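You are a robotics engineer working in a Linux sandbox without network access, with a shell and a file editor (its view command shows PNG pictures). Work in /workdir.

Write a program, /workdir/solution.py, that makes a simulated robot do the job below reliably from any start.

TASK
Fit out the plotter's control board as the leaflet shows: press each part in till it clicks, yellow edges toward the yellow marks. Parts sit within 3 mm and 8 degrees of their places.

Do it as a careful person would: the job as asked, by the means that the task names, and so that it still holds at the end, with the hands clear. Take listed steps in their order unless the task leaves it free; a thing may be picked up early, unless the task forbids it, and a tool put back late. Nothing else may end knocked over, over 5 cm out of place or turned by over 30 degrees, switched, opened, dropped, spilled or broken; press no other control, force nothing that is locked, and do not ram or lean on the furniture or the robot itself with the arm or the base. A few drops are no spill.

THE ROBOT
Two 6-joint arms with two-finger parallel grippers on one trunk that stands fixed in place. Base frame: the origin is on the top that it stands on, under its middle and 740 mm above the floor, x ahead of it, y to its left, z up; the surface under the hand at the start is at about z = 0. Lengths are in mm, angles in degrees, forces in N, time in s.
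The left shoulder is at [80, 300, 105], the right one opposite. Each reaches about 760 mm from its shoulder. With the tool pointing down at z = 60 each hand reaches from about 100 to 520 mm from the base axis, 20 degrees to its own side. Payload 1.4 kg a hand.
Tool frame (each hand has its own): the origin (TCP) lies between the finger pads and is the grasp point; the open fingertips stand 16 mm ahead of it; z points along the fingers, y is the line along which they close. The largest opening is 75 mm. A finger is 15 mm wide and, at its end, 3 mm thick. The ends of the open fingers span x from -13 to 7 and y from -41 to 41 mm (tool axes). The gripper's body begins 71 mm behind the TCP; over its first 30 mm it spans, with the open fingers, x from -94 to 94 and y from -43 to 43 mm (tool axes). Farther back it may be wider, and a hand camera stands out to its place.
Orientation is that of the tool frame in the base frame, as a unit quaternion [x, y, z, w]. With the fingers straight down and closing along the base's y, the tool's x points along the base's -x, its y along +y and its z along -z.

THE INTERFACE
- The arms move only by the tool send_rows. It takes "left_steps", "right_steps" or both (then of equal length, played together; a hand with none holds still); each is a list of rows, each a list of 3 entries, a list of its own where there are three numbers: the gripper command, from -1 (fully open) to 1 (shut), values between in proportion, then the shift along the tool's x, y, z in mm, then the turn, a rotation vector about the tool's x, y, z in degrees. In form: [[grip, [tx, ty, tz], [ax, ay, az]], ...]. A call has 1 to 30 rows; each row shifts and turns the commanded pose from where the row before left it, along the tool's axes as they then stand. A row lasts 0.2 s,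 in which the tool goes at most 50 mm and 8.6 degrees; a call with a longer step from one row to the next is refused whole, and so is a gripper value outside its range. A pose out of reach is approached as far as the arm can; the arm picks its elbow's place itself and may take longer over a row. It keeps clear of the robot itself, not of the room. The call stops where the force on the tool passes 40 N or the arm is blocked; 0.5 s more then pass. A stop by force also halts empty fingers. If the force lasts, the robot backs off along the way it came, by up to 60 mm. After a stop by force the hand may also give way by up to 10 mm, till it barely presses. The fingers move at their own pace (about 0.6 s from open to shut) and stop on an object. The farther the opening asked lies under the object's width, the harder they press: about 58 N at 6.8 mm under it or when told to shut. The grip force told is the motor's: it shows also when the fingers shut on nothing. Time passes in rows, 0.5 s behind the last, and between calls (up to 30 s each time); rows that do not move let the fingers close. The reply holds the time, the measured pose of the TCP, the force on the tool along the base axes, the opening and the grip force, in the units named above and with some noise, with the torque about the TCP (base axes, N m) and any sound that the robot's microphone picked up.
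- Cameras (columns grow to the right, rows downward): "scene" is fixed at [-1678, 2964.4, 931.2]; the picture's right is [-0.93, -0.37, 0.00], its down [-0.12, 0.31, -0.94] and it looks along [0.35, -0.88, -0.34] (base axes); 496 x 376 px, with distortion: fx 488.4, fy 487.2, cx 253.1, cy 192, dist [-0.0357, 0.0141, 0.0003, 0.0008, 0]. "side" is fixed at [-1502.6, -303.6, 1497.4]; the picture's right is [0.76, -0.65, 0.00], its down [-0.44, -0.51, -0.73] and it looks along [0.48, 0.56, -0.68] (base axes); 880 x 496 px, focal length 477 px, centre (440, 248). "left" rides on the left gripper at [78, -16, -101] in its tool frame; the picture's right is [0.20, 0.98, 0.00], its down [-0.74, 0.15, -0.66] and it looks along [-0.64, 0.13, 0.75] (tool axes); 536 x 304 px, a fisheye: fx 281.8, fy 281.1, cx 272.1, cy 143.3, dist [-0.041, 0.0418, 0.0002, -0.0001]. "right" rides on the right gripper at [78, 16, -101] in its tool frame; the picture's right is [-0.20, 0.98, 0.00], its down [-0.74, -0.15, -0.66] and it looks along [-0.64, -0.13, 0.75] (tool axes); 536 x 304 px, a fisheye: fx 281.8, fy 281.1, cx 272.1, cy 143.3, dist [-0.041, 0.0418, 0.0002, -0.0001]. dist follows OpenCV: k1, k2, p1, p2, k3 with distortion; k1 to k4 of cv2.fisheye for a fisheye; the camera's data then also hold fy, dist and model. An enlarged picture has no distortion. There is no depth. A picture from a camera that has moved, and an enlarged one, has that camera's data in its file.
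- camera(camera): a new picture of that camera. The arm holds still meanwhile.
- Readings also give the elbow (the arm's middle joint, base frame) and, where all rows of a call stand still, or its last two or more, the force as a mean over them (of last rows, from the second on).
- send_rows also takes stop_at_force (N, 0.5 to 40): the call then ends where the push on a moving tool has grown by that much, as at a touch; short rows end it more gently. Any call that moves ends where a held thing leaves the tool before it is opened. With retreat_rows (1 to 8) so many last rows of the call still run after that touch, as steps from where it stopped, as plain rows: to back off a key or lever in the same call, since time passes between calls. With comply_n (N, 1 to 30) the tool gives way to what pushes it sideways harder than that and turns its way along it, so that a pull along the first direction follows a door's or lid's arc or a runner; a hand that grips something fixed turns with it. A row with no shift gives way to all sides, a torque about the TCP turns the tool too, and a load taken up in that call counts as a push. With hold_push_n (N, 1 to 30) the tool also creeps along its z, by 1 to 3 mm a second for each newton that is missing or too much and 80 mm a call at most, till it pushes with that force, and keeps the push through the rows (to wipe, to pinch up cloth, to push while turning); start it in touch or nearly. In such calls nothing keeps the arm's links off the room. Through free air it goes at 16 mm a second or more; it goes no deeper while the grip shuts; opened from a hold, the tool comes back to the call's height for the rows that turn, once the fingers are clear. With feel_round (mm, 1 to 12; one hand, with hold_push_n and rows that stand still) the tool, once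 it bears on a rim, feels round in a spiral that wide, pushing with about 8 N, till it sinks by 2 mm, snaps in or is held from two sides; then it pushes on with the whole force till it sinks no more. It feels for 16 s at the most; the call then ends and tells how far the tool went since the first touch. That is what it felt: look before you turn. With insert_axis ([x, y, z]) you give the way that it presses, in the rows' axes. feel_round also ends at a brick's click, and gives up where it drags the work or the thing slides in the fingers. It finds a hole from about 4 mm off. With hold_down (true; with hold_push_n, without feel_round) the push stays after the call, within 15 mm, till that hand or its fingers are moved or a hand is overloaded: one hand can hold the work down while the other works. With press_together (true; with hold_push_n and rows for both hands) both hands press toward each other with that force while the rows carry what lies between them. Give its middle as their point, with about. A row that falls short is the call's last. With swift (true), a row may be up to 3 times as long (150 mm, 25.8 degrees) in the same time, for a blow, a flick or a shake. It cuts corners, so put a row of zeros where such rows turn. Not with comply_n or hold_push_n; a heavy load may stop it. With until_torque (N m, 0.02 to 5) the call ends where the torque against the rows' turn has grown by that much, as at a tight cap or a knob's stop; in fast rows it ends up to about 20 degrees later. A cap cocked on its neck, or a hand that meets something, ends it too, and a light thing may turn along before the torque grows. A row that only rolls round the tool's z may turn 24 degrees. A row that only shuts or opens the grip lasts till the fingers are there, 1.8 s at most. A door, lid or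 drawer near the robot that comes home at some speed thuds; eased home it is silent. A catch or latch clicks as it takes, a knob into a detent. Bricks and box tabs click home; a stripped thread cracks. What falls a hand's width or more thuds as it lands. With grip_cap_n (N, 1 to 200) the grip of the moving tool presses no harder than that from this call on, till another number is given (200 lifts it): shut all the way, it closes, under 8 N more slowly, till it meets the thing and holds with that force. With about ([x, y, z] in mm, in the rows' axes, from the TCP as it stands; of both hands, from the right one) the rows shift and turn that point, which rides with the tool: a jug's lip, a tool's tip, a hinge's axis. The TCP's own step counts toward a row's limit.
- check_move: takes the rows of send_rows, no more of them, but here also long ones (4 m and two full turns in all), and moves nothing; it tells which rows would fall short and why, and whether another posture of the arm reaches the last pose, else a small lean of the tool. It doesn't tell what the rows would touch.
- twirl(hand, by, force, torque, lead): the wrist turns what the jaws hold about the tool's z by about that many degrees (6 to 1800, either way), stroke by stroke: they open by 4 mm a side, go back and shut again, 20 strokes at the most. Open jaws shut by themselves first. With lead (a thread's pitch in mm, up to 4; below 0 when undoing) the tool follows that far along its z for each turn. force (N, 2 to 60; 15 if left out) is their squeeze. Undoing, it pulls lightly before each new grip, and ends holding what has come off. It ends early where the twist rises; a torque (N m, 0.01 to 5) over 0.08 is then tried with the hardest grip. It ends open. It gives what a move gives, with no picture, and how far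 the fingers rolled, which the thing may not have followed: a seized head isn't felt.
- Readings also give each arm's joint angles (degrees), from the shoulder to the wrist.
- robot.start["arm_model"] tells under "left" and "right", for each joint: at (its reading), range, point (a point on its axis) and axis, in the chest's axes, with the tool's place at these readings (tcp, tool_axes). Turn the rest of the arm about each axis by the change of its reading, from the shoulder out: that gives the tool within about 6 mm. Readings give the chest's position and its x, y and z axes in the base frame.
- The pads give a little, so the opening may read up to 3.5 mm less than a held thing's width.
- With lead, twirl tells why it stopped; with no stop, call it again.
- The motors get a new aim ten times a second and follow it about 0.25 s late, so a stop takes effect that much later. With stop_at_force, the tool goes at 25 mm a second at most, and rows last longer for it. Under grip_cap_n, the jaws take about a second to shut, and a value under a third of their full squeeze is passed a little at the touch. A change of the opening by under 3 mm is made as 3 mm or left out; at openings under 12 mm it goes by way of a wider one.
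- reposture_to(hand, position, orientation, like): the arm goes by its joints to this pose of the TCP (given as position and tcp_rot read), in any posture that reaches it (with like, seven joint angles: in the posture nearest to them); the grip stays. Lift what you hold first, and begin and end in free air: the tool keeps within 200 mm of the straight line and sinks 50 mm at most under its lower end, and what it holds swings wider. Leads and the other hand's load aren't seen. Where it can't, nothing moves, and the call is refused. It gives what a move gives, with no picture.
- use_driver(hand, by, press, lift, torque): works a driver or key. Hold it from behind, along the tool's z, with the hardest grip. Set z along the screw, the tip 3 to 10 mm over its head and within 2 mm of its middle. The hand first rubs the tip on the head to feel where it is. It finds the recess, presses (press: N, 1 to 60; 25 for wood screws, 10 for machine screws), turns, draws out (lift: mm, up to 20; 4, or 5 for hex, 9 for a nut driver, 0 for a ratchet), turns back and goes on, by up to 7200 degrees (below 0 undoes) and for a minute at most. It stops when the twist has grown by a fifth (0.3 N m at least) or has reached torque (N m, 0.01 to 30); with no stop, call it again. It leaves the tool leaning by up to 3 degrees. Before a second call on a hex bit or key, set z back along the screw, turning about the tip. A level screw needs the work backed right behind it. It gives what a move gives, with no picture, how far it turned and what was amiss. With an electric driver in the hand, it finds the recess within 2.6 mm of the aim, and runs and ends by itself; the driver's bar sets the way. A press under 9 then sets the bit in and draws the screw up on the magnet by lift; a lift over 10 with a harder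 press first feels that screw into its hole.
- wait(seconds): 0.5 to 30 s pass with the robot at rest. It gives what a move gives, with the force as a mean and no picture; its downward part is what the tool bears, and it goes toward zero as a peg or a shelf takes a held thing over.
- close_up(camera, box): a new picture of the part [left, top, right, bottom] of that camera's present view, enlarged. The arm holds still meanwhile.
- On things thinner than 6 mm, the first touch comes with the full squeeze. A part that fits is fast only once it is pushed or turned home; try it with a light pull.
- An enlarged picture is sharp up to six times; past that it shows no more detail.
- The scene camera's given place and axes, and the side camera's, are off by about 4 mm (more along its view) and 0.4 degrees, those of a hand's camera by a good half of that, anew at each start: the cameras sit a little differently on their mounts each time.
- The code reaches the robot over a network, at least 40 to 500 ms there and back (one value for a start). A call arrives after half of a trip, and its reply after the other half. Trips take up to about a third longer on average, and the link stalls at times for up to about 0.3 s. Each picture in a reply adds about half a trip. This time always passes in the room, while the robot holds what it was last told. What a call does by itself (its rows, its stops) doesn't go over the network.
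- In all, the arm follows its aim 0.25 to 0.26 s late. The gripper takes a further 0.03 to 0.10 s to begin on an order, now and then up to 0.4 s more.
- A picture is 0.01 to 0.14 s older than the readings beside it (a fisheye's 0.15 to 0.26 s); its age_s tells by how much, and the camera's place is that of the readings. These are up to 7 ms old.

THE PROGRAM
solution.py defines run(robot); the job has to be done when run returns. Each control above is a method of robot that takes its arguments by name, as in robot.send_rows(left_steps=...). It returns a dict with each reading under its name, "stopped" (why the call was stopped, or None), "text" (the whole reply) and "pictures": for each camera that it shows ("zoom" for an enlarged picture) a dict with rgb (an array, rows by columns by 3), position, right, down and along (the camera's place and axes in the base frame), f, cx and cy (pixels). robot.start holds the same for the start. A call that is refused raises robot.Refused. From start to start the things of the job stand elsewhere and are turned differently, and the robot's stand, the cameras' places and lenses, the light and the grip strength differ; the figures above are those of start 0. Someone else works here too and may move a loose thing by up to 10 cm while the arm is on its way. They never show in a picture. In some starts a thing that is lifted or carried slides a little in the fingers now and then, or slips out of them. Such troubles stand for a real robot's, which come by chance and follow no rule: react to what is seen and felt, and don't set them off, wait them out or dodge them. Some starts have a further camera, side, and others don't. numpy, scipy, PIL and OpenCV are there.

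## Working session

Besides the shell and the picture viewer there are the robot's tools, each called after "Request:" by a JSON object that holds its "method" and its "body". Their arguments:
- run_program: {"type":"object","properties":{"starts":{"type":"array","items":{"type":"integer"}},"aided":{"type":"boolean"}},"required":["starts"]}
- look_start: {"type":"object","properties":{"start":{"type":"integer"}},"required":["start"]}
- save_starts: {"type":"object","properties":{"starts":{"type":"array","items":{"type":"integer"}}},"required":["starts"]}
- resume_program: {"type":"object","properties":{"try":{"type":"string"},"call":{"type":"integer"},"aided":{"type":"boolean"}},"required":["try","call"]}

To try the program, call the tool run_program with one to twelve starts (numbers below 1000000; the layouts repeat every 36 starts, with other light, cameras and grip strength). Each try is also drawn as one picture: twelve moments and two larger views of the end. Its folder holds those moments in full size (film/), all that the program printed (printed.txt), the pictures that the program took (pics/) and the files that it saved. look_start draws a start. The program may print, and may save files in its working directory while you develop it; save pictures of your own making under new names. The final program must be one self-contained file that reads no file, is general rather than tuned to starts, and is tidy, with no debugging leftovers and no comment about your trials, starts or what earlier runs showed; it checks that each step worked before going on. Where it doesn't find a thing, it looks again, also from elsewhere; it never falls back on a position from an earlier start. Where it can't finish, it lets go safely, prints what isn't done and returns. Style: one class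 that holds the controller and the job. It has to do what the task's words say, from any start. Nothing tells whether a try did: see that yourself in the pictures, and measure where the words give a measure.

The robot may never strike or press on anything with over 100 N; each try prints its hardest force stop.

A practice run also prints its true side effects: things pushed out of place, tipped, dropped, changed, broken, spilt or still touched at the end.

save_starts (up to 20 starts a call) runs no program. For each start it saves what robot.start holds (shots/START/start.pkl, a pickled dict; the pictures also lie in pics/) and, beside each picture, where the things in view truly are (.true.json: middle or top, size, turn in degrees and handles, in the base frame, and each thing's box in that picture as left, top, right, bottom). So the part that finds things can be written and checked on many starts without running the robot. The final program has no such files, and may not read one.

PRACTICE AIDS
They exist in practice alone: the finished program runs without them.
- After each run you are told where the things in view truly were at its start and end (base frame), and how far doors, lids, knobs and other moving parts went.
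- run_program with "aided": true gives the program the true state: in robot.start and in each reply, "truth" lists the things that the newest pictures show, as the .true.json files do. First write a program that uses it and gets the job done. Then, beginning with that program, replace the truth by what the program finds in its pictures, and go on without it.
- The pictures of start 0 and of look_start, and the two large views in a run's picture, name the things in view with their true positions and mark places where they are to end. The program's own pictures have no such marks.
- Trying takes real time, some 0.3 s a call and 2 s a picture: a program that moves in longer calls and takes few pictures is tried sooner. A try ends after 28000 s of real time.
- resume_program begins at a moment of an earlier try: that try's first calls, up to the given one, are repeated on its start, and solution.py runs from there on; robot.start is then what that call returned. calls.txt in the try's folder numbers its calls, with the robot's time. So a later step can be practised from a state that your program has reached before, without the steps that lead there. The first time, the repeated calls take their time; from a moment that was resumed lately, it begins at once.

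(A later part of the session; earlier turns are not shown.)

```bash
cd /workdir; cat src/a_geom.py src/b_shape.py
```

```text
"""Fits the loose parts into the plotter's control board with two arms and their hand cameras.

Lengths are in mm and angles in degrees. Poses are 4 x 4 matrices.
"""
import heapq
import itertools
from collections import Counter
from contextlib import suppress
from functools import lru_cache, partial
from types import SimpleNamespace as Record

import cv2
import numpy as np
from scipy.optimize import least_squares
from scipy.spatial import ConvexHull
from scipy.spatial.transform import Rotation

# ---------------------------------------------------------------- poses

X, Y, Z = np.eye(3)


def norm(v):
    return np.linalg.norm(v, axis=-1)


def unit(v):
    return v / (norm(v)[..., None] + 1e-12)


def pose(rotation=np.eye(3), position=(0, 0, 0)):
    rotation, position = np.asarray(rotation, float), np.asarray(position, float)
    T = np.zeros(np.broadcast_shapes(rotation.shape[:-2], position.shape[:-1]) + (4, 4))
    T[..., :3, :3], T[..., :3, 3], T[..., 3, 3] = rotation, position, 1
    return T


def shift(*position):
    return pose(position=position[0] if len(position) == 1 else position)


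def turn(axis, angle):
    """Rotation about coordinate axis 0, 1 or 2."""
    a = np.radians(angle)
    i, j = (axis + 1) % 3, (axis + 2) % 3
    T = np.zeros(np.shape(a) + (4, 4))
    T[..., axis, axis] = T[..., 3, 3] = 1
    T[..., i, i] = T[..., j, j] = np.cos(a)
    T[..., j, i], T[..., i, j] = np.sin(a), -np.sin(a)
    return T


def spin(vector):
    return pose(Rotation.from_rotvec(vector, degrees=True).as_matrix())


def twist(T):
    return Rotation.from_matrix(T[..., :3, :3]).as_rotvec(degrees=True)


def inv(T):
    R = np.swapaxes(T[..., :3, :3], -1, -2)
    return pose(R, -(R @ T[..., :3, 3:])[..., 0])


def carry(T, points):
    """Points of a frame, seen from the frame that it stands in."""
    if np.ndim(points) == 1:
        return T[..., :3, :3] @ points + T[..., :3, 3]
    return points @ np.swapaxes(T[..., :3, :3], -1, -2) + T[..., None, :3, 3]


def nudge(T, step, about):
    """T shifted by step[:3] and turned by step[3:] about one of its own points."""
    centre = carry(T, about)
    return shift(centre + step[:3]) @ spin(step[3:]) @ shift(-centre) @ T


def difference(T, U, about=np.zeros(3)):
    """The step that nudges U to T."""
    return np.concatenate([carry(T, about) - carry(U, about), twist(T @ inv(U))], -1)


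def facing(direction):
    """A rotation whose z axis lies along direction."""
    z = unit(np.asarray(direction, float))
    x = unit(np.cross(Y if abs(z[1]) < .99 else X, z))
    return pose(np.array([x, np.cross(z, x), z]).T)


def directions(count):
    k = np.arange(count) + .5
    z, a = 1 - 2 * k / count, k * np.pi * (3 - 5 ** .5)
    return np.c_[np.sqrt(1 - z * z) * np.cos(a), np.sqrt(1 - z * z) * np.sin(a), z]


def grid(*axes):
    return np.stack(np.meshgrid(*axes, indexing='ij'), -1).reshape(-1, len(axes))


# ---------------------------------------------------------------- convex solids

FACES = 12


def solid(corners):
    """The outward planes of the convex hull of some corners."""
    planes = np.unique(ConvexHull(corners).equations.round(5), axis=0)
    return np.resize(planes, (FACES, 4))


def cuboid(low, high):
    return np.resize(np.r_[np.c_[np.eye(3), -np.array(high)], np.c_[-np.eye(3), low]], (FACES, 4))


def placed(T, solids):
    return solids @ inv(T)


def gap(points, solids):
    """Distance of each point from the nearest solid; never too large, and negative inside."""
    flat = np.reshape(points, (-1, 3)).astype('f4')
    nearest = np.full(len(flat), 999, 'f4')
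    for planes in np.asarray(solids, 'f4'):
        np.minimum(nearest, (planes[:, :3] @ flat.T + planes[:, 3:]).max(0), out=nearest)
    return nearest.reshape(np.shape(points)[:-1])


def hidden(eye, points, solids, margin=0.):
    """Which points have a solid between them and the eye."""
    behind = np.zeros(len(points), bool)
    for planes in solids:
        start, rate = planes[:, :3] @ eye + planes[:, 3] - margin, planes[:, :3] @ (points - eye).T + 1e-9
        t = -start[:, None] / rate
        enter, leave = np.where(rate < 0, t, 0).max(0), np.where(rate > 0, t, 1).min(0)
        behind |= np.maximum(enter, 0) < np.minimum(leave, 1)
    return behind


# ---------------------------------------------------------------- the robot

SIDE = {'left': 1, 'right': -1}
OTHER = {'left': 'right', 'right': 'left'}
LOW = np.array([-148., -88, 26, -88, 2, -118])
HIGH = np.array([173., 118, 175, 88, 178, 118])
STIFFNESS = np.array([24.4, 24.4, 24.4, 3.05, 3.05, 3.05])
FLANGE = pose([[0, 0, 1], [0, 1, 0], [-1, 0, 0]], (166.3, 0, -44))
OPEN = 75.
TIP = 15.6


def arm_model(hand, errors=np.zeros(14)):
    """An arm with given errors: its joints' offsets, the give of three joints under load, and its base's shift and tilt."""
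    return Record(hand=hand, side=SIDE[hand], errors=errors,
                  base=shift(errors[9:12] + (60, 300 * SIDE[hand], 105)) @ spin([*errors[12:], 0]))


def misreading(arm, joints):
    """How far the joints truly stand from their readings."""
    lean, fore, pitch = np.moveaxis(np.radians(np.cumsum(joints[..., 1:4], -1) - (0, 107, 90)), -1, 0)
    loads = np.cumsum([1.3 * np.cos(pitch), 4.3 * np.cos(fore), 7.1 * np.sin(lean)], 0)[::-1]
    return arm.errors[:6] + np.moveaxis(loads, 0, -1) * arm.errors[6:9] @ np.eye(6)[1:4]


def links(arm, joints):
    """Frames of the upper arm, forearm, wrist and tool."""
    s, q = arm.side, np.moveaxis(joints + misreading(arm, joints), -1, 0)
    upper = arm.base @ turn(2, -s * q[0]) @ shift(20, 0, 0) @ turn(1, q[1])
    fore = upper @ shift(0, 0, 264) @ turn(1, q[2] - 90)
    wrist = fore @ shift(245, 0, 60) @ turn(1, q[3])
    tool = wrist @ shift(74, 0, 0) @ turn(2, s * (q[4] - 90)) @ turn(0, -s * q[5]) @ FLANGE
    return upper, fore, wrist, tool


def forward(arm, joints):
    return links(arm, joints)[3]


def backward(arm, T):
    """Joint readings for tool poses; NaN where the arm is too short."""
    s, flange = arm.side, inv(arm.base) @ T @ inv(FLANGE)
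    x, y, z = np.moveaxis(flange[..., :3, 3], -1, 0)
    heading = np.degrees(np.arctan2(y, x))
    M = turn(2, -heading) @ flange
    yaw = np.degrees(np.arcsin(np.clip(M[..., 1, 0], -1, 1)))
    pitch = np.arctan2(-M[..., 2, 0], M[..., 0, 0])
    pitch += 2 * np.pi * (pitch < -1.75)
    roll = np.degrees(np.arctan2(-M[..., 1, 2], M[..., 1, 1]))
    r, z = np.hypot(x, y) - 20 - 74 * np.cos(pitch), z + 74 * np.sin(pitch)
    cosine = (264 ** 2 + r * r + z * z - 245 ** 2 - 60 ** 2) / (2 * 264 * np.hypot(r, z))
    lean = np.arctan2(r, z) - np.arccos(np.where(np.abs(cosine) > 1, np.nan, cosine))
    fore = np.arctan2(264 * np.cos(lean) - z, r - 264 * np.sin(lean)) + np.arctan2(60, 245)
    lean, fore, pitch = np.degrees([lean, fore, pitch])
    true = np.stack([-s * heading, lean, fore - lean + 90, pitch - fore, 90 + s * yaw, -s * roll], -1)
    return true - misreading(arm, true - misreading(arm, true - arm.errors[:6]))


def slack(arm, joints):
    """How far the joints are from their limits; negative out of reach."""
    error = misreading(arm, joints)
    return np.nan_to_num(np.minimum(joints + np.minimum(error, 0) - LOW, HIGH - joints - np.maximum(error, 0)).min(-1), nan=-99)


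def jacobian(arm, joints):
    """For each joint, how the fingertips shift with one degree of it."""
    tips = carry(forward(arm, joints[..., None, :] + .01 * np.eye(7, 6)), 10 * Z)
    return (tips[..., :6, :] - tips[..., 6:, :]) / .01


def strength(arm, joints, direction=Z):
    """How hard the fingertips can push along a line before the soft joints give too far."""
    rates = jacobian(arm, joints)
    give = rates @ direction / STIFFNESS
    return np.minimum(np.minimum(13.5 / np.abs(give).max(-1), 120 / norm((give[..., None] * rates).sum(-2))), 35)


def paced(arm, start, goal, speed):
    """Rows along a straight line of joint angles, none longer than speed."""
    tools = forward(arm, np.linspace(start, goal, 21))
    steps = inv(tools[:-1]) @ tools[1:]
    count = int(20 * max(norm(steps[:, :3, 3]).max() / speed, norm(twist(steps)).max() / 8)) + 1
    return np.linspace(start, goal, count + 1)[1:]


FINGER = [(15.6, -5, 2.9), (-12, -27.5, 7.8), (-31, -52, 15.8), (-56, -96, 27), (-66, -96, 27)]


def finger_corners(width, sections):
    """Corners of a finger between sections given as z, rear x and thickness."""
    return np.array([(x, width / 2 + y, z) for z, rear, thick in sections for x in (6.8, rear) for y in (0, thick)])


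@lru_cache(None)
def gripper_solids(hand, width):
    fingers = [solid(finger_corners(width, FINGER[k:k + 2]) * (1, s, 1)) for k in range(4) for s in (1, -1)]
    y = -18 * SIDE[hand]
    body = [cuboid((-96, -43, -92), (13, 43, -64)), cuboid((-96, -31, -170), (-13, 31, -92)),
            cuboid((-13, y - 12, -132), (80, y + 12, -110)), cuboid((72, y - 20, -138), (112, y + 20, -96))]
    return np.array(fingers + body)


@lru_cache(None)
def finger_points(width):
    """Points on both fingers, closest together at their ends."""
    z = np.r_[TIP:4:-2, 4:-16:-4, -16:-67:-10]
    rear, thick = (np.interp(-z, [-f[0] for f in FINGER], [f[k] for f in FINGER]) for k in (1, 2))
    points = np.array([(x, width / 2 + y, z[i]) for i in range(len(z))
                       for x in np.linspace(6.8, rear[i], 6) for y in (0, thick[i])])
    return np.r_[points, points * (1, -1, 1)]


@lru_cache(None)
def body_points(hand):
    y = -18 * SIDE[hand]
    return np.r_[grid(np.linspace(-96, 13, 5), (-43, 0, 43), (-64, -92)), grid((-96, -13), (-31, 31), (-115, -150)),
                 grid((20, 50), (y,), (-120,)), grid((72, 112), (y - 20, y + 20), (-96, -138))]


# The balls (middle and radius) that the robot keeps apart, for its left side: in the hand, and in the body and upper arm.
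HAND_BALLS = np.array([(-5, 38, 0, 14), (-5, -38, 0, 14), (-10, 38, -54, 25), (-10, -38, -54, 25), (-43, 0, -72, 65),
                       (-82, 0, -147, 38), (85, -20, -112, 20)])
BODY_BALLS = np.array([(52, 300, 48, 53), (70, 300, 140, 43), (60, 372, 32, 46), (60, 230, 32, 49), (-16, 0, 15, 70), (-20, 0, 100, 43),
                       (52, -300, 48, 53), (70, -300, 140, 43), (60, -230, 32, 49)])
ARM_BALLS = np.array([(0, 0, 5, 52), (0, 0, 75, 42), (0, 0, 140, 42), (0, 0, 210, 42)])


def own_room(joints):
    """How far a hand is from the robot's own body, and its wrist from the shoulder's axis."""
    arm = arm_model('left')
    upper, _, wrist, tool = links(arm, joints)
    middles = carry(tool, HAND_BALLS[:, :3])[..., None, :]
    gaps = [(norm(middles - carry(T, balls[:, :3])[..., None, :, :]) - balls[:, 3] - HAND_BALLS[:, 3:]).min((-1, -2))
            for T, balls in ((np.eye(4), BODY_BALLS), (upper, ARM_BALLS))]
    return np.min([*gaps, norm(carry(inv(arm.base) @ wrist, 74 * X)[..., :2]) - 50], 0)


def apart(hand, joints, others):
    """How far the robot takes a hand to be from the other one, in the nearest of several postures of that one."""
    own, other = (carry(forward(arm_model(side), angles), HAND_BALLS[:, :3] * (1, SIDE[side], 1))
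                  for side, angles in ((hand, joints), (OTHER[hand], others)))
    return (norm(own[:, None, :, None] - other[:, None]) - HAND_BALLS[:, 3:] - HAND_BALLS[:, 3]).min((1, 2, 3))


def arm_points(arm, joints):
    """Points along the middle of the arm's links."""
    upper, fore, wrist, tool = links(arm, joints)
    along = np.linspace(0, 1, 6)[:, None]
    return np.concatenate([carry(upper, along * (0, 0, 264)), carry(fore, along * (205, 0, 0) + (40, 0, 60)),
                           carry(wrist, along[::5] * (74, 0, 0)), carry(tool, np.array([(-44., 0, -125)]))], -2)
# ---------------------------------------------------------------- shapes made of blocks

# Looks of each material after white balance on the bench top: how common it is, the mean of
# (log brightness, red minus blue, green excess) and the six entries of the spread's Cholesky factor.
LOOKS = {
#LOOKS
}
MATERIALS = [*LOOKS, 'metal', 'pins', 'none']
M = Record(**{name: index for index, name in enumerate(MATERIALS)})


def span(middle, size):
    return middle - size / 2, middle + size / 2


def block(material, x, y, z, bevel=0., axis=-1):
    """A box, or a cylinder along the given axis; an extent is two ends or a centred size."""
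    return MATERIALS.index(material), [span(0, e) if np.isscalar(e) else e for e in (x, y, z)], bevel, axis


CREASE, FLAT, CURVED = range(3)


def block_edges(low, high, bevel, axis, step):
    """Samples of a block's edges: point, tangent, the two faces' normals, rounding and sort."""
    middle, half, axes = (low + high) / 2, (high - low) / 2 - bevel, np.eye(3)
    flat = half.min() + bevel < .03

    def spaced(length):
        count = int(max(length, 0) / step + .5)
        return (np.arange(count) + .5) / max(count, 1) * 2 - 1

    if axis >= 0:
        along, u, v, radius = axes[axis], axes[axis - 1], axes[axis - 2], half[axis - 1]
        for a in np.pi * spaced(2 * np.pi * radius):
            out = np.cos(a) * u + np.sin(a) * v
            for s in (1,) if flat else (1, -1):
                yield middle + radius * out + s * half * along, np.cross(along, out), s * along, out, bevel, int(flat)
        for a, s in itertools.product(spaced(2 * half[axis]), (1, -1)):
            yield middle + a * half * along, s * along, u, v, radius + bevel, CURVED
        return
    for k, s, t in itertools.product(range(3), (1, -1), (1, -1)):
        if not (flat and (s if half[k - 1] < half[k - 2] else t) < 0):
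            u, v = s * axes[k - 1], t * axes[k - 2]
            for a in spaced(2 * half[k] - .6):
                yield middle + half * (u + v) + a * (half[k] - .3) * axes[k], axes[k], u, v, bevel, int(flat)


def make_shape(blocks, step):
    material, extent, bevel, axis = map(np.array, zip(*blocks))
    low, high = extent[..., 0].astype(float), extent[..., 1].astype(float)
    samples = [(*edge, k) for k in range(len(blocks)) if material[k] != M.pins
               for edge in block_edges(low[k], high[k], bevel[k], axis[k], step)]
    edges = Record(**dict(zip(('point', 'tangent', 'u', 'v', 'rounding', 'sort', 'block'), map(np.array, zip(*samples)))))
    bulky = (high - low).min(1) > .5
    centre = (low.min(0) + high.max(0)) / 2
    return Record(material=np.append(material, M.none), low=low, high=high, axis=axis, edges=edges, centre=centre,
                  radius=norm(high.max(0) - centre), solids=np.array([*map(cuboid, low[bulky], high[bulky])]),
                  corners=np.concatenate([grid(*e) for e in extent[bulky]]))


def cast(shape, eye, rays, skip=None):
    """For each ray: how far along it the shape is met, which block (-1 for none) and which face."""
    rays = np.where(np.abs(rays) < 1e-6, 1e-6, rays).astype('f4')
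    low, high = (shape.low - eye).astype('f4'), (shape.high - eye).astype('f4')
    a, b = low.T[:, None] / rays.T[..., None], high.T[:, None] / rays.T[..., None]
    enter, leave = np.minimum(a, b), np.maximum(a, b)
    for k in np.nonzero(shape.axis >= 0)[0]:
        across = [shape.axis[k] - 1, shape.axis[k] - 2]
        (x, y), (dx, dy), radius = (low + high)[k, across] / 2, rays[:, across].T, (high - low)[k, across[0]] / 2
        square = dx * dx + dy * dy
        middle, depth = (dx * x + dy * y) / square, radius ** 2 / square - ((dx * y - dy * x) / square) ** 2
        depth = np.sign(depth) * np.sqrt(np.abs(depth))
        enter[across, :, k], leave[across, :, k] = middle - depth, middle + depth
    near, each = enter.max(0), np.arange(len(rays))
    near[(near > leave.min(0)) | (near < 0)] = np.inf
    if skip is not None:
        near[each, skip] = np.inf
    first = near.argmin(1)
    return near[each, first], np.where(np.isfinite(near[each, first]), first, -1), enter[:, each, first].argmax(0)


def outline(shape, eye, wanted=None):
    """The edge samples that show from an eye in the shape's frame, with the materials on both sides."""
    e = shape.edges
    toward = unit(eye - e.point)
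    a, b = (e.u * toward).sum(1) > 0, (e.v * toward).sum(1) > 0
    out = np.cross(e.tangent, toward)
    shows = (a | b | (e.sort != CREASE)) & (norm(out) > .15)
    out = unit(out) * np.where(e.sort == CURVED, 1, np.sign((out * (e.u + e.v)).sum(1)))[:, None]
    point = e.point + e.rounding[:, None] * np.where((a & b & (e.sort == CREASE))[:, None], (e.u + e.v) * .5 ** .5, out)
    i = np.nonzero(shows if wanted is None else shows & wanted(point))[0]
    i = i[cast(shape, eye, point[i] - eye, e.block[i])[0] > 1 - .25 / norm(point[i] - eye)]
    beyond = .35 + .42 * (e.rounding * (e.sort != CURVED))[i, None]
    _, inner, inner_face = cast(shape, eye, point[i] - eye - .35 * out[i])
    _, outer, outer_face = cast(shape, eye, point[i] - eye + beyond * out[i])
    inner, outer = shape.material[inner], shape.material[outer]
    keep = ((inner != outer) | (inner_face != outer_face)) & (inner != M.pins) & (outer != M.pins)
    i = i[keep]
    return Record(index=i, point=point[i], tangent=e.tangent[i], out=out[i], inner=inner[keep], outer=outer[keep])
```

```bash
cd /workdir; cat src/c_view.py src/d_seeing.py
```

```text
# ---------------------------------------------------------------- pictures

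WIDTH, HEIGHT = 536, 304


def camera_pose(picture):
    axes = np.array([picture['right'], picture['down'], picture['along']]).T
    return pose(Rotation.from_matrix(axes).as_matrix(), picture['position'])


def lens_of(picture):
    return Record(focal=np.array([picture['f'], picture.get('fy', picture['f'])]), bend=picture.get('dist'),
                  centre=np.array([picture['cx'], picture['cy']]) - .5, size=np.array(picture['rgb'].shape[1::-1]))


def pixels(lens, points):
    """Where points given in the camera's frame fall in the picture."""
    if lens.bend is None:
        return lens.focal * points[..., :2] / np.maximum(points[..., 2:], 1) + lens.centre
    out = norm(points[..., :2]) + 1e-9
    angle = np.arctan2(out, points[..., 2])
    bent = angle * (1 + angle ** 2 * np.polyval(lens.bend[::-1], angle ** 2))
    return lens.focal * (bent / out)[..., None] * points[..., :2] + lens.centre


def project(view, points):
    return pixels(view.lens, carry(inv(view.eye), points))


def within(lens, uv, border=0):
    return ((uv >= border) & (uv <= lens.size - 1 - border)).all(-1)


def sample(image, uv):
    """The picture's values at pixels given as rows by columns by 2."""
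    uv = uv.astype('f4')
    return cv2.remap(image, uv[..., 0], uv[..., 1], cv2.INTER_LINEAR, borderMode=cv2.BORDER_REPLICATE)
# ---------------------------------------------------------------- colours and edges

BENCH = np.array([100., 132, 156])


def bench_colour(pictures):
    """The usual colour of the blue bench top in some pictures of one camera."""
    rgb = np.concatenate([picture[::3, ::3].reshape(-1, 3) for picture in pictures]).astype(float)
    red, green, blue = rgb.T
    return np.median(rgb[(blue > 1.25 * red) & (green > 1.1 * red) & (blue > green) & (green > 70)], 0)


def tones(rgb):
    red, green, blue = np.moveaxis(rgb + 8, -1, 0)
    total = red + green + blue
    return np.stack([np.log(total / 3), (red - blue) / total, (2 * green - red - blue) / total], -1)


@lru_cache(None)
def colour_table():
    """For each colour and material, how far the colour speaks for that material (-1 to 1)."""
    tone = tones(grid(*[(np.arange(64) + .5) ** 2 / 64 ** 2 * 290] * 3))
    density = []
    for look in LOOKS.values():
        spread = np.zeros((3, 3))
        spread[np.tril_indices(3)] = look[4:]
        distance = (((tone - look[1:4]) @ np.linalg.inv(spread).T) ** 2).sum(1)
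        density.append((1 + distance / 12) ** -7.5 / np.diag(spread).prod())
    density, common = np.array(density, 'f4').T, np.array([look[0] for look in LOOKS.values()], 'f4')
    others = (density @ common)[:, None] - density * common + .5
    return np.c_[(density - others) / (density + others), np.zeros((len(tone), 3), 'f4')].T.copy()


def evidence(view, material, blur=0.):
    """A map of how far each pixel speaks for a material."""
    if 'colour' not in view.cache:
        level = np.minimum(np.sqrt(cv2.GaussianBlur(view.rgb * view.gain.astype('f4'), (0, 0), .7) / 290) * 64, 63).astype(int)
        view.cache['colour'] = level @ (4096, 64, 1)
    if (material, blur) not in view.cache:
        sharp = colour_table()[material][view.cache['colour']]
        view.cache[material, blur] = cv2.GaussianBlur(sharp, (0, 0), blur) if blur else sharp
    return view.cache[material, blur]


def contrast(view, blur):
    """The picture in channels whose steps count alike as edges."""
    if blur not in view.cache:
        mix = np.float32([[.4, .5, .1], [1.4, -1.4, 0], [.7, .7, -1.4]])
        view.cache[blur] = cv2.GaussianBlur(np.sqrt(view.rgb.astype('f4') + 6) @ mix.T, (0, 0), blur)
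    return view.cache[blur]


def shows(view, points, border=3, margin=.7):
    """Which points lie in the picture with nothing of the robot or other known things before them."""
    local = carry(inv(view.eye), points)
    seen = (local[:, 2] > 20) & within(view.lens, pixels(view.lens, local), border)
    seen[seen] = ~hidden(view.eye[:3, 3], points[seen], view.blockers, margin)
    return seen


def find_edges(view, points, tangents, reach):
    """For points on expected edges: the offset in pixels to the nearest clear edge, its weight,
    and how the offset changes as the point moves."""
    uv = project(view, points)
    along = unit(project(view, points + .1 * tangents) - uv)
    normal, step = along[:, ::-1] * (-1, 1), max(.7, reach / 8)
    offsets = np.arange(-14, 15) * step
    line, image = uv[:, None] + offsets[:, None] * normal[:, None], contrast(view, 1. if step < 1.5 else 2.)
    profile = sum(sample(image, line + s * (2 * step + 1) * along[:, None]) for s in (-1, 0, 1)) / 3
    slope = norm(profile[:, 2:] - profile[:, :-2]) / (2 * step) ** .5
    before, here, after = slope[:, :-2], slope[:, 1:-1], slope[:, 2:]
    offsets = offsets[2:-2] + step * np.clip((after - before) / (4 * here - 2 * after - 2 * before + 1e-6), -.5, .5)
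    strength = ((here >= before) & (here > after)) * here ** 2 / (here ** 2 + .35 ** 2)
    best = np.arange(len(uv)), (strength * np.exp(-.5 * (offsets / reach) ** 2)).argmax(1)
    rate = ((project(view, points[:, None] + .1 * np.eye(3)) - uv[:, None]) * normal[:, None]).sum(2) / .1
    return offsets[best], strength[best], rate


def seen_outline(shape, T, view):
    if hasattr(shape, 'lines'):
        return shape.lines
    return outline(shape, carry(inv(T), view.eye[:3, 3]), lambda points: shows(view, carry(T, points)))


def belief(T, shift_error, turn_error):
    """A pose with the inverse covariance of its error, as a nudge about the shape's centre."""
    return Record(T=T, weight=np.diag(np.r_[np.ones(3) * shift_error, np.ones(3) * turn_error] ** -2.), fit=0., count=0)


def loosened(known, shift_error, turn_error):
    spread = np.linalg.inv(known.weight) + np.linalg.inv(belief(known.T, shift_error, turn_error).weight)
    return Record(**{**vars(known), 'weight': np.linalg.inv(spread)})


def refine(shape, views, prior, start=None, reaches=(16, 10, 6, 4, 3, 2)):
    """Fits a shape's pose to the edges in some views. The result's fit is the share of edges that were found."""
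    T = prior.T if start is None else start
    for reach in reaches:
        rows = []
        for view in views:
            lines = seen_outline(shape, T, view)
            if len(lines.index) > 5:
                points = carry(T, lines.point)
                offset, strength, rate = find_edges(view, points, lines.tangent @ T[:3, :3].T, reach)
                turning = np.radians(np.cross(points - carry(T, shape.centre), rate))
                rows.append(np.c_[offset, strength, np.where(lines.inner == lines.outer, .4, 1), rate, turning])
        if not rows:
            return Record(T=T, weight=prior.weight, fit=0., count=0)
        rows = np.concatenate(rows)
        (offset, strength, trust), J = rows[:, :3].T, rows[:, 3:]
        drift, step = difference(prior.T, T, shape.centre), np.zeros(6)
        for _ in range(5):
            w = strength * trust / (1 + ((offset - J @ step) / (.4 * reach)) ** 2) ** 2 / reach ** 2
            weight = (J.T * w) @ J + prior.weight
            step = np.linalg.solve(weight, (J.T * w) @ offset + prior.weight @ drift)
        T = nudge(T, step, shape.centre)
    fit = np.average(strength * np.exp(-.5 * ((offset - J @ step) / np.maximum(1.5, .2 * norm(J[:, :3]))) ** 2), weights=trust)
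    return Record(T=T, weight=weight, fit=float(fit), count=len(offset))


def edge_field(view, blur):
    """The edges at each pixel, as the cosine and sine of twice the angle across them."""
    if 'edges' not in view.cache:
        dx, dy = (cv2.Sobel(contrast(view, 1.), -1, *order) / 8 for order in ((1, 0), (0, 1)))
        view.cache['edges'] = np.dstack([dx * dx - dy * dy, 2 * dx * dy]).reshape(*dx.shape[:2], 2, 3).sum(3)
        view.cache['edges'] /= (dx * dx + dy * dy).sum(2, keepdims=True) + .04
    return cv2.GaussianBlur(view.cache['edges'], (0, 0), blur)


def hunt(shape, view, prior, size=1500, keep=3):
    """Like refine, for a pose that may be so far off that the nearest edges are the wrong ones."""
    lines, random = seen_outline(shape, prior.T, view), np.random.default_rng(0)
    if len(lines.index) < 20:
        return refine(shape, [view], prior)
    pick = random.permutation(len(lines.index))[:220]
    points, tangents = carry(prior.T, lines.point[pick]), lines.tangent[pick] @ prior.T[:3, :3].T
    uv = project(view, points)
    rate = np.stack([project(view, carry(nudge(prior.T, .1 * step, shape.centre), lines.point[pick])) - uv for step in np.eye(6)]) / .1
    along = unit(project(view, points + .1 * tangents) - uv)
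    trust = np.where(lines.inner == lines.outer, .4, 1)[pick]
    wanted = np.c_[along[:, 1] ** 2 - along[:, 0] ** 2, -2 * along.prod(1)] * (trust / trust.sum())[:, None]
    across = (rate * along[:, ::-1] * (-1, 1)).sum(2)
    metric = across @ across.T / len(pick)
    steps = random.normal(size=(2 * size, 6)) @ np.linalg.cholesky(np.linalg.inv(prior.weight)).T
    for blur in (6, 5, 4, 3, 2.2, 1.5):
        field = sample(edge_field(view, blur), uv.astype('f4') + np.tensordot(steps.astype('f4'), rate.astype('f4'), 1))
        score = field.reshape(len(steps), -1) @ wanted.ravel() - .004 * (steps @ prior.weight * steps).sum(1)
        best = []
        for step in steps[np.argsort(-score)[:200]]:
            if len(best) < 10 and all((step - other) @ metric @ (step - other) > 20 for other in best):
                best.append(step)
        noise = random.normal(size=(size, 6)) @ np.linalg.cholesky(np.linalg.inv(8 * metric / blur ** 2 + prior.weight)).T
        steps = np.r_[best, np.array(best)[(len(best) * random.random(size) ** 1.5).astype(int)] + noise]
    return max((refine(shape, [view], prior, nudge(prior.T, step, shape.centre), (5, 3, 2, 2)) for step in best[:keep]),
               key=lambda found: found.fit)


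def merged(shape, known, found, view):
    """Weighs a pose fitted in one view, whose distance is its weakest side, against what was known."""
    sight = np.r_[carry(found.T, shape.centre) - view.eye[:3, 3], 0, 0, 0]
    spread = np.linalg.inv(found.weight) + .01 ** 2 * np.outer(sight, sight) + np.diag(np.repeat([.15, .6], 3) ** 2)
    weight = np.linalg.inv(spread) + known.weight
    step = np.linalg.solve(weight, known.weight @ difference(known.T, found.T, shape.centre))
    return nudge(found.T, step, shape.centre), weight


def swarm(points, materials, signs, views, T, spreads, random, about=np.zeros(3), size=1500, rounds=7):
    """Searches round T for the pose at which tinted points fall on their colours."""
    mean, spread, best = np.zeros(6), np.diag(np.square(spreads)), None
    for _ in range(rounds):
        steps = mean + random.normal(size=(size, 6)) @ np.linalg.cholesky(spread + 1e-6 * np.eye(6)).T
        poses = pose(position=carry(T, about) + steps[:, :3]) @ spin(steps[:, 3:]) @ pose(T[:3, :3]) @ shift(-about)
        score = np.zeros(size)
        for view in views:
            uv = pixels(view.lens, carry(inv(view.eye) @ poses, points).astype('f4'))
            seen = in_sight(view, uv)
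            for material in np.unique(materials):
                pick = materials == material
                score += (sample(evidence(view, material, 1.5), uv[:, pick]) * seen[:, pick]) @ signs[pick]
        elite = steps[np.argsort(-score)[:size // 30]]
        if best is None or score.max() > best[0]:
            best = score.max(), poses[score.argmax()]
        mean, spread = elite[:10].mean(0), 1.2 * np.cov(elite.T)
    return best[1], best[0] / np.abs(signs).sum()


def in_sight(view, uv):
    """1 at the pixels that lie in the picture and are not filled by the hand's own fingers, else 0."""
    if 'clear' not in view.cache:
        view.cache['clear'] = np.pad(np.ones(view.lens.size[::-1] - 2, 'f4'), 1)
        for a, s in itertools.product(range(len(FINGER) - 1), (1, -1)):
            corners = finger_corners(view.width, FINGER[a:a + 2]) * (1, s, 1)
            hull = cv2.convexHull(project(view, carry(view.tool, corners)).clip(-5000, 5000).astype('i4'))
            cv2.fillConvexPoly(view.cache['clear'], hull, 0)
    return sample(view.cache['clear'], uv)
```

```bash
cd /workdir; cat src/e_things.py src/g_search.py
```

```text
# ---------------------------------------------------------------- the things of the job

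BOARD_TOP = 18.
SOCKET_TOP = 9.3
SHAFT_TOP = 18.9
KINDS = {  # main colour and its patch's radius, height of the shoulder on the socket, the socket's colour, size and slots
    'controller': ('blue', 8, 6.2, 'black', (41, 20.6), [(0, s * 7.62, 37, 1.45) for s in (1, -1)]),
    'display': ('grey', 9, 6.2, 'black', (23.2, 29.8), [(0, s * 12.2, 19.2, 1.45) for s in (1, -1)]),
    'stepper': ('red', 5, 6.2, 'black', (18, 23.15), [(s * 6.35, 0, 1.45, 19.2) for s in (1, -1)]),
    'fuse': ('purple', 5, 6.4, 'black', (18.6, 5.1), [(s * 4.6, 0, 5.7, 1.3) for s in (1, -1)]),
    'relay': ('grey', 7, 7, 'black', (10.4, 18.1), [(0, s * 6.5, 6.5, 1.3) for s in (1, -1)]),
    'motor plug': ('green', 6, 8, 'green', (24.3, 11.2), [(0, 0, 20.4, 7.2)]),
    'power plug': ('orange', 5, 8, 'orange', (14.9, 11.2), [(0, 0, 10.8, 7.2)]),
    'knob': ('black', 6, 9.6, 'metal', (14, 14), [])}
KINDS = {kind: Record(**dict(zip(('colour', 'blob', 'shoulder', 'socket', 'size', 'slots'), row))) for kind, row in KINDS.items()}
UNMARKED = ('fuse', 'knob')

# The leaflet's steps: which part goes where on the board.
STEPS = [('controller', -66, -42), ('display', 12, -40), ('stepper', -80, 6), ('stepper', -35, 6), ('stepper', 10, 6),
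         ('fuse', 50, 6), ('relay', 90, 6), ('motor plug', -80, 52), ('motor plug', -35, 52), ('motor plug', 10, 52),
         ('power plug', 66, 52), ('knob', 80, -42)]
NESTS = [[('stepper', -60, 30), ('controller', 35, 30), ('fuse', -60, -30), ('stepper', -10, -30), ('stepper', 40, -30)],
         [('display', -52, 30), ('relay', 10, 30), ('motor plug', 60, 30), ('motor plug', -60, -30),
          ('power plug', -5, -30), ('motor plug', 50, -30)]]


def pin_rows(kind):
    """A module's two headers and their pins."""
    blocks = []
    for x, y, width, depth in KINDS[kind].slots:
        blocks += [block('black', span(x, width + 1.15), span(y, depth + 1.15), (6.2, 8.5), .2),
                   block('pins', span(x, width - .85), span(y, depth - .85), (0, 6.2))]
    return blocks


def plug(colour, width, ways):
    blocks = [block(colour, width, 13, (8, 23.8), .6), block(colour, width - 2.35, 6.7, (0, 8.6), .3),
              block('yellow', width - 1.5, (-6.85, -2.65), (19.7, 24.05), .2)]
    for x in (np.arange(ways) - (ways - 1) / 2) * 5:
        blocks += [block('black', span(x, 3.3), span(2, 4.05), (23.8, 23.82)),
                   block('metal', span(x, 3.4), (-6.8, -6.5), span(14.65, 3.4), 0, 1)]
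    return blocks


@lru_cache(None)
def part_shape(kind):
    """A part's frame has its origin under its middle, z up and the yellow edge toward -y."""
    return make_shape({
        'controller': [block('blue', 44, 18.4, (8.5, 10.1), .15), block('metal', (-6, 13.9), 11.9, (10.1, 18), .4),
                       block('metal', (-22.45, -14.4), 7.6, (10.1, 13.55), .7),
                       block('yellow', 26.15, (-9.6, -6.1), (8.8, 12.15), .3), *pin_rows('controller')],
        'display': [block('white', 38.3, 29.25, (8.5, 9.95), .15), block('white', 36.3, 20.2, (9.95, 16.5), .4),
                    block('black', 31.1, 15, (16.5, 16.52)), block('yellow', 24.1, (-14.9, -10.1), (8.85, 12.05), .3),
                    *pin_rows('display')],
        'stepper': [block('red', 15.4, 20.45, (8.5, 10.35), .15), block('yellow', 9.1, (-10.22, -5.5), (10.25, 15.05), .3),
                    block('red', 11.1, (-4.7, 9.1), (10.35, 13.65), .1), *pin_rows('stepper'),
                    *(block('metal', span(2.69 * k, 1.33), (-4.6, 9.05), (13.65, 25.12)) for k in range(-2, 3))],
        'fuse': [block('purple', 18.2, 4.4, (6.45, 17.5), .3), block('purple', 18.7, 5.5, (17.5, 19.27), .3),
                 *(block('metal', span(x, 5.25), .82, (-.05, 6.45)) for x in (4.57, -4.57))],
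        'relay': [block('grey', 15.55, 22.2, (7, 31.95), .7), block('yellow', 14.8, (-11.35, -6.2), (25.9, 32.2), .2),
                  *(block('metal', 6.2, span(y, .8), (0, 7)) for y in (6.5, -6.5))],
        'motor plug': plug('green', 22.2, 4),
        'power plug': plug('orange', 12.65, 2),
        'knob': [block('black', 19, 19, (0, 17.5), .4, 2)]}[kind], .8)


def socket(kind, x, y, material, wall, top):
    (width, depth), slots = KINDS[kind].size, KINDS[kind].slots
    return [block(material, span(x, width + 2 * wall), span(y, depth + 2 * wall), (0, top)),
            *(block('metal', span(x + a, w), span(y + b, d), span(top, .02)) for a, b, w, d in slots)]


@lru_cache(None)
def board_shape():
    """The board's frame has y away from the yellow marks and z = 0 on its top."""
    blocks = [block('pcb', 225, 150, (-1.6, 0)), block('metal', 250, 170, (-16.6, -13.4), .8),
              block('metal', 293.8, 23.6, (-16.6, -14.7), .3)]
    for kind, x, y in STEPS:
        blocks += socket(kind, x, y, KINDS[kind].socket, 0, 7.7 if kind == 'knob' else SOCKET_TOP)
        if kind == 'knob':
            blocks.append(block('metal', span(x, 5.8), span(y, 5.8), (7.7, SHAFT_TOP), 0, 2))
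        if kind not in UNMARKED:
            width, depth = KINDS[kind].size
            blocks.append(block('yellow', span(x, width + .4), span(y - depth / 2 - 3.5, 5.3), (0, .01)))
    for s, x in ((1, 100.1), (-1, -103)):
        blocks += [block('black', span(x, 6.9), span(36, 6.9), (0, 9), 0, 2),
                   block('metal', span(s * 137.2, 7.9), 7.9, (-14.7, -11.3), .4, 2),
                   *(block('metal', span(s * 106.1, 4.4), span(y, 4.4), (-13.4, 2.05), 0, 2) for y in (69.1, -69.1))]
    return make_shape(blocks, 2.)


@lru_cache(None)
def holder_shape(number):
    nests = [part for kind, x, y in NESTS[number] for part in socket(kind, x, y, 'pink', 2.5, 15.3)]
    return make_shape([block('pink', 176, 120, (0, 5), .5), *nests], 2.)


def seats_of(kind, x, y):
    """The poses in the board's frame that a fitted part may have."""
    rim = SHAFT_TOP if kind == 'knob' else SOCKET_TOP
    return shift(x, y, rim - KINDS[kind].shoulder) @ turn(2, np.arange(0, 360, {'knob': 15, 'fuse': 180}.get(kind, 360)))


@lru_cache(None)
def resting_poses(kind):
    """The poses in which a part lies steadily on a level top."""
    if kind == 'knob':
        return np.eye(4)[None]
    shape = part_shape(kind)
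    planes = np.unique(ConvexHull(shape.corners).equations.round(4), axis=0)
    heights = -planes @ np.r_[shape.centre, 1]
    feet = shape.centre + heights[:, None] * planes[:, :3]
    margins = [min(-(foot @ other[:3] + other[3]) / norm(np.cross(other[:3], plane[:3])) for other in planes
                   if abs(other[:3] @ plane[:3]) < .999) for foot, plane in zip(feet, planes)]
    return np.array([shift(0, 0, height) @ inv(facing(-plane[:3])) @ shift(-shape.centre)
                     for plane, height, margin in zip(planes, heights, margins) if margin > .3 * height])


def top_tints(shape, main):
    """Points for a search by colour: on a flat thing's top, round it, and on its coloured blocks."""
    low, high = shape.low[0], shape.high[0]
    xs, ys, z = np.linspace(low[0] + 4, high[0] - 4, 9), np.linspace(low[1] + 4, high[1] - 4, 7), high[2:]
    inside = grid(xs, ys, z)
    inside = inside[shape.material[cast(shape, 5000 * Z, inside - 5000 * Z)[1]] == main]
    ring = np.r_[grid(xs, (low[1] - 6, high[1] + 6), z), grid((low[0] - 6, high[0] + 6), ys, z)]
    marked = np.isin(shape.material[:-1], (M.yellow, M.black, M.orange))
    marks = np.c_[(shape.low + shape.high)[marked, :2] / 2, shape.high[marked, 2]]
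    return (np.r_[inside, ring, marks], np.r_[[main] * (len(inside) + len(ring)), shape.material[:-1][marked]],
            np.repeat([1, -1, 1.5], [len(inside), len(ring), len(marks)]))


def finger_outline(width, camera):
    """The edges of both open fingertips that stand out for the hand's own camera."""
    ends = np.array([((6.6, 3.37, 12.8), (6.6, 7.77, -12)), ((6.6, 7.77, -12), (6.6, 13.5, -25.7)),
                     ((6.6, 0, 14.8), (6.6, 1, 14.8)), ((6.6, 1.5, 15.56), (6.6, 2.2, 15.56)),
                     ((6.6, 0, 14.8), (-4.9, 0, 14.8)), ((-4.9, 0, 14.8), (-26.2, 0, -11.2))])
    a, b = np.repeat(ends + (0, width / 2, 0), 8, 0).swapaxes(0, 1)
    point, tangent = a + (b - a) * np.tile(np.linspace(.15, .85, 8), len(ends))[:, None], unit(b - a)
    index = np.arange(2 * len(point))
    return Record(centre=camera, lines=Record(index=index, point=np.r_[point, point * (1, -1, 1)],
                                              tangent=np.r_[tangent, tangent * (1, -1, 1)], inner=index, outer=index + 1))


@lru_cache(None)
def leaflet_shape():
    """The leaflet's frame has its origin at the middle of its foot, and y up the sheet."""
    return make_shape([block('white', 420, (0, 297), (-1, 0))], 6.)


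def leaflet_tints():
    xs, ys = np.linspace(-200, 200, 17), np.linspace(10, 287, 12)
    margin, inside = np.r_[grid(xs, (6, 291), (0,)), grid((-204, 204), ys, (0,))], grid(xs[::2], ys[::2], (0,))
    foot, ring = grid(xs, (-3,), (9, 25)), np.r_[grid(xs, (307,), (0,)), grid((-219, 219), ys, (0,))]
    counts = [len(points) for points in (margin, inside, foot, ring)]
    return np.r_[margin, inside, foot, ring], np.repeat([M.white, M.table, M.table, M.white], counts), np.repeat([1, -.5, 1, -1], counts)
# ---------------------------------------------------------------- recognising parts

CELLS = 26
PLAY = 6


def colours_of(shape):
    return [material for material in np.unique(shape.material) if material < M.metal]


def window(centre, cell, count):
    """Points of a square grid round a point of the camera's frame, at right angles to the line of sight."""
    steps = (np.arange(count) - count / 2 + .5) * cell
    return carry(facing(centre), np.stack([*np.meshgrid(steps, steps), np.full((count, count), norm(centre))], -1))


@lru_cache(None)
def templates(kind):
    """The part's colours and edge directions as they show from all round."""
    shape = part_shape(kind)
    cell, poses, rows = shape.radius / 11.5, [], []
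    rays = window(220 * Z, cell / 2, 2 * CELLS).reshape(-1, 3)
    for direction in directions(220):
        T = inv(facing(direction)) @ shift(-shape.centre)
        eye = carry(inv(T), -220 * Z)
        label = shape.material[cast(shape, eye, rays @ T[:3, :3])[1]].reshape(CELLS, 2, CELLS, 2)
        layers = [(label == colour).mean((1, 3)) * (3 if colour == M.yellow else 1) / 250 for colour in colours_of(shape)]
        lines = outline(shape, eye)
        points, out = carry(T, lines.point), lines.out @ T[:3, :3].T
        at = (points[:, 1::-1] * 220 / (220 + points[:, 2:]) / cell + CELLS / 2).astype(int).clip(0, CELLS - 1)
        weight = np.where(lines.inner == lines.outer, .4, 1)
        for wave in (np.cos, np.sin):
            layers.append(np.zeros((CELLS, CELLS)))
            np.add.at(layers[-1], tuple(at.T), 2.5 * weight / weight.sum() * wave(2 * np.arctan2(out[:, 1], out[:, 0])))
        poses.append(T)
        rows.append(np.ravel(layers))
    return poses, np.array(rows, 'f4')


def likely_poses(kind, view, point, keep):
    """Rough poses in which a part near the point would look most like the view."""
    shape, (poses, rows) = part_shape(kind), templates(kind)
    centre, cell, count = carry(inv(view.eye), point), shape.radius / 11.5, 56
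    uv = pixels(view.lens, window(centre, cell / 4, 4 * count))
    seen = in_sight(view, uv)
    image = sample(contrast(view, 1.), uv)
    dx, dy = cv2.Sobel(image, -1, 1, 0) / 8, cv2.Sobel(image, -1, 0, 1) / 8
    energy = (dx * dx + dy * dy).sum(2) + .04
    layers = [cv2.GaussianBlur(sample(evidence(view, colour), uv) * seen, (0, 0), 1) for colour in colours_of(shape)]
    layers += [cv2.GaussianBlur(wave.sum(2) / energy * seen, (0, 0), 2) for wave in (dx * dx - dy * dy, 2 * dx * dy)]
    layers = np.stack([cv2.resize(layer, (count, count), interpolation=cv2.INTER_AREA) for layer in layers], -1)
    square, found = window(Z, 1, CELLS + 2 * PLAY)[..., :2], []
    for angle in range(0, 360, 10):
        turned = sample(layers, square @ turn(2, -angle)[:2, :2] + count / 2 - .5)
        turned[..., -2:] = turned[..., -2:] @ turn(2, 2 * angle)[:2, :2]
        patches = np.lib.stride_tricks.sliding_window_view(turned, (CELLS, CELLS), (0, 1))
        score = patches.reshape((2 * PLAY + 1) ** 2, -1) @ rows.T
        for k in np.argsort(-score.max(0))[:12]:
            y, x = (np.array(divmod(score[:, k].argmax(), 2 * PLAY + 1)) - PLAY) * cell
            found.append((score[:, k].max(), turn(2, angle) @ shift(x, y, norm(centre)) @ poses[k]))
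    best = []
    for _, T in sorted(found, key=lambda entry: -entry[0]):
        if len(best) < keep and all(np.trace(T[:3, :3].T @ U[:3, :3]) < 2.8 for U in best):
            best.append(T)
    return [view.eye @ facing(centre) @ T for T in best]


def agreement(shape, T, view, count=64):
    """How well the view's colours suit a pose: the mean evidence where the shape is coloured, that for
    its yellow edge in square millimetres, and the share of it that shows."""
    points = carry(view.eye, window(carry(inv(view.eye) @ T, shape.centre), 2 * shape.radius / count, count)).reshape(-1, 3)
    eye = carry(inv(T), view.eye[:3, 3])
    rays = carry(inv(T), points) - eye
    depth, index, _ = cast(shape, eye, rays)
    label = shape.material[index]
    points, label = carry(T, eye + depth[label < M.metal, None] * rays[label < M.metal]), label[label < M.metal]
    seen = shows(view, points)
    uv, label = project(view, points[seen])[None], label[seen]
    if len(label) < 30:
        return Record(colour=0., yellow=0., share=0.)
    values = np.choose(label, [sample(evidence(view, m), uv)[0] if m in label else 0 for m in range(M.metal)])
    return Record(colour=values.mean(), share=seen.mean(),
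                  yellow=values[label == M.yellow].sum() * (2 * shape.radius / count) ** 2)


def scored(shape, view, found):
    """Adds a score for edges and colours together to a fitted pose."""
    vars(found).update(vars(agreement(shape, found.T, view)))
    found.score = found.fit + .4 * found.colour + .06 * np.tanh(found.yellow / 15)
    found.good = found.fit > .5 and found.score > .62 and found.count > 60
    return found


def rated(shape, view, T, shift_error, turn_error, **options):
    """The pose near T that suits a view best, with its score."""
    return scored(shape, view, hunt(shape, view, belief(T, shift_error, turn_error), **options))


def hypotheses(kind, view, point):
    """The poses that a part of this kind near the point may have, the likeliest first."""
    shape = part_shape(kind)
    found = [rated(shape, view, T, 4, 7, size=600, keep=1) for T in likely_poses(kind, view, point, 6)]
    best = max(found, key=lambda each: each.score).T
    found += [rated(shape, view, best @ turn(2, angle), 3, 4) for angle in (0, 180)]
    return sorted(found, key=lambda each: -each.score)


# ---------------------------------------------------------------- clues on the bench

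SPOT_ROWS = (234, 600)
SPOTS = grid(3. * np.arange(SPOT_ROWS[0]) - 40, 3. * np.arange(SPOT_ROWS[1]) - 900, (12,)).astype('f4')
NEUTRAL = (M.white, M.grey, M.black, M.metal)


def spot_map(index, values):
    return np.bincount(index, values, len(SPOTS)).astype('f4').reshape(SPOT_ROWS)


def chart(view, spots, board, solids):
    """Lays a wide view out on the bench: at which spots it shows each kind's colour that is not the board's own."""
    eye = view.eye[:3, 3]
    index = np.nonzero(norm(spots - eye) < 2.1 * eye[2])[0]
    index = index[within(view.lens, project(view, spots[index]), 2)]
    index = index[~hidden(eye, spots[index], view.blockers[:9], 2)]
    index = index[~hidden(eye, spots[index], np.r_[view.blockers[9:], solids], 8)]
    uv, shape = np.array_split(project(view, spots[index])[None], 8, 1), board_shape()
    behind = shape.material[cast(shape, carry(inv(board), eye), (spots[index] - eye) @ board[:3, :3])[1]]

    def showing(material):
        return np.concatenate([sample(evidence(view, material), part)[0] for part in uv])

    def clear_of(*materials):
        return cv2.dilate(spot_map(index, np.isin(behind, materials)), np.ones((3, 3))).ravel()[index] == 0

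    odd = np.maximum(-np.max([*map(showing, (M.table, M.pink, M.pcb))], 0), 0) * clear_of(*NEUTRAL, M.yellow, M.green, M.orange)
    clues = {}
    for kind, row in KINDS.items():
        colour = MATERIALS.index(row.colour)
        clues[kind] = (np.maximum(showing(colour), 0) * (clear_of(*NEUTRAL) if colour in NEUTRAL else clear_of(colour))
                       + odd * (.5 if kind == 'controller' else .15))
    return Record(eye=eye, index=index, points=spots[index], clues=clues)


def strike(sheet, solids):
    """Takes the clues out of a chart that these solids account for."""
    rays = sheet.points - sheet.eye
    covered = hidden(sheet.eye, sheet.eye + rays * (sheet.eye[2] / -rays[:, 2:]), solids, 4)
    for values in sheet.clues.values():
        values[covered] = 0


def clue_map(sheets, kind):
    """How much of a part's colour shows round each spot, as a share of what is usual."""
    index = np.concatenate([sheet.index for sheet in sheets])
    size = KINDS[kind].blob / 3
    total, seen = (cv2.GaussianBlur(spot_map(index, values), (0, 0), size)
                   for values in (np.concatenate([sheet.clues[kind] for sheet in sheets]), None))
    share = total / (seen + .5)
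    bands = [cv2.morphologyEx(share, cv2.MORPH_OPEN, np.ones(size)) for size in ((1, 23), (23, 1))]
    return (share - np.maximum(*bands)).ravel()


# ---------------------------------------------------------------- what is known of a part

def new_part(kind, T):
    """A part lies at T, unless a hand has it at the pose held in its tool frame. In its socket, it has a step."""
    return Record(kind=kind, shape=part_shape(kind), T=T, weight=belief(T, 30, 30).weight, view=None, sure=False,
                  yellow=0., hand=None, held=None, width=0., step=None, moves=0, misses=0)


def middle(part):
    return carry(part.T, part.shape.centre)


def lowest(shape, T):
    return carry(T, shape.corners)[..., 2].min(-1)


def astray(part, goal):
    """How far a part's prongs are from standing over their places at a goal."""
    error = difference(part.T, goal)
    return norm(error[:2]) + .7 * part.shape.radius * np.radians(abs(error[5]))


def entered(part, goal):
    """Whether a part's prongs are some way into their slots."""
    return (part.T - goal)[2, 3] < KINDS[part.kind].shoulder - 2 and astray(part, goal) < 2


def headroom(shape, T):
    """How far a part has to be lifted to be carried clear of the other things."""
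    return max(CRUISE - lowest(shape, T), 20)


def note(part, found, view, known):
    """Takes a sight of a part into its pose. Tells whether it lies the way round that was thought."""
    part.T, part.weight = merged(part.shape, known, found, view)
    part.view = view
    if part.kind == 'knob' and not part.hand and part.T[2, 2] < -.7:
        part.T = part.T @ shift(0, 0, 17.5) @ turn(0, 180)
    return right_way_round(part, found.T, view)


def right_way_round(part, T, view):
    """Weighs on which side the yellow edge shows, and turns the part's pose about where that is the other one."""
    front, back = (agreement(part.shape, T @ turn(2, angle), view).yellow for angle in (0, 180))
    part.yellow = min(part.yellow + np.tanh((front - back) / 15), 2.5)
    if part.yellow < -.3:
        part.T, part.yellow = part.T @ turn(2, 180), -part.yellow
        return False
    return True
```

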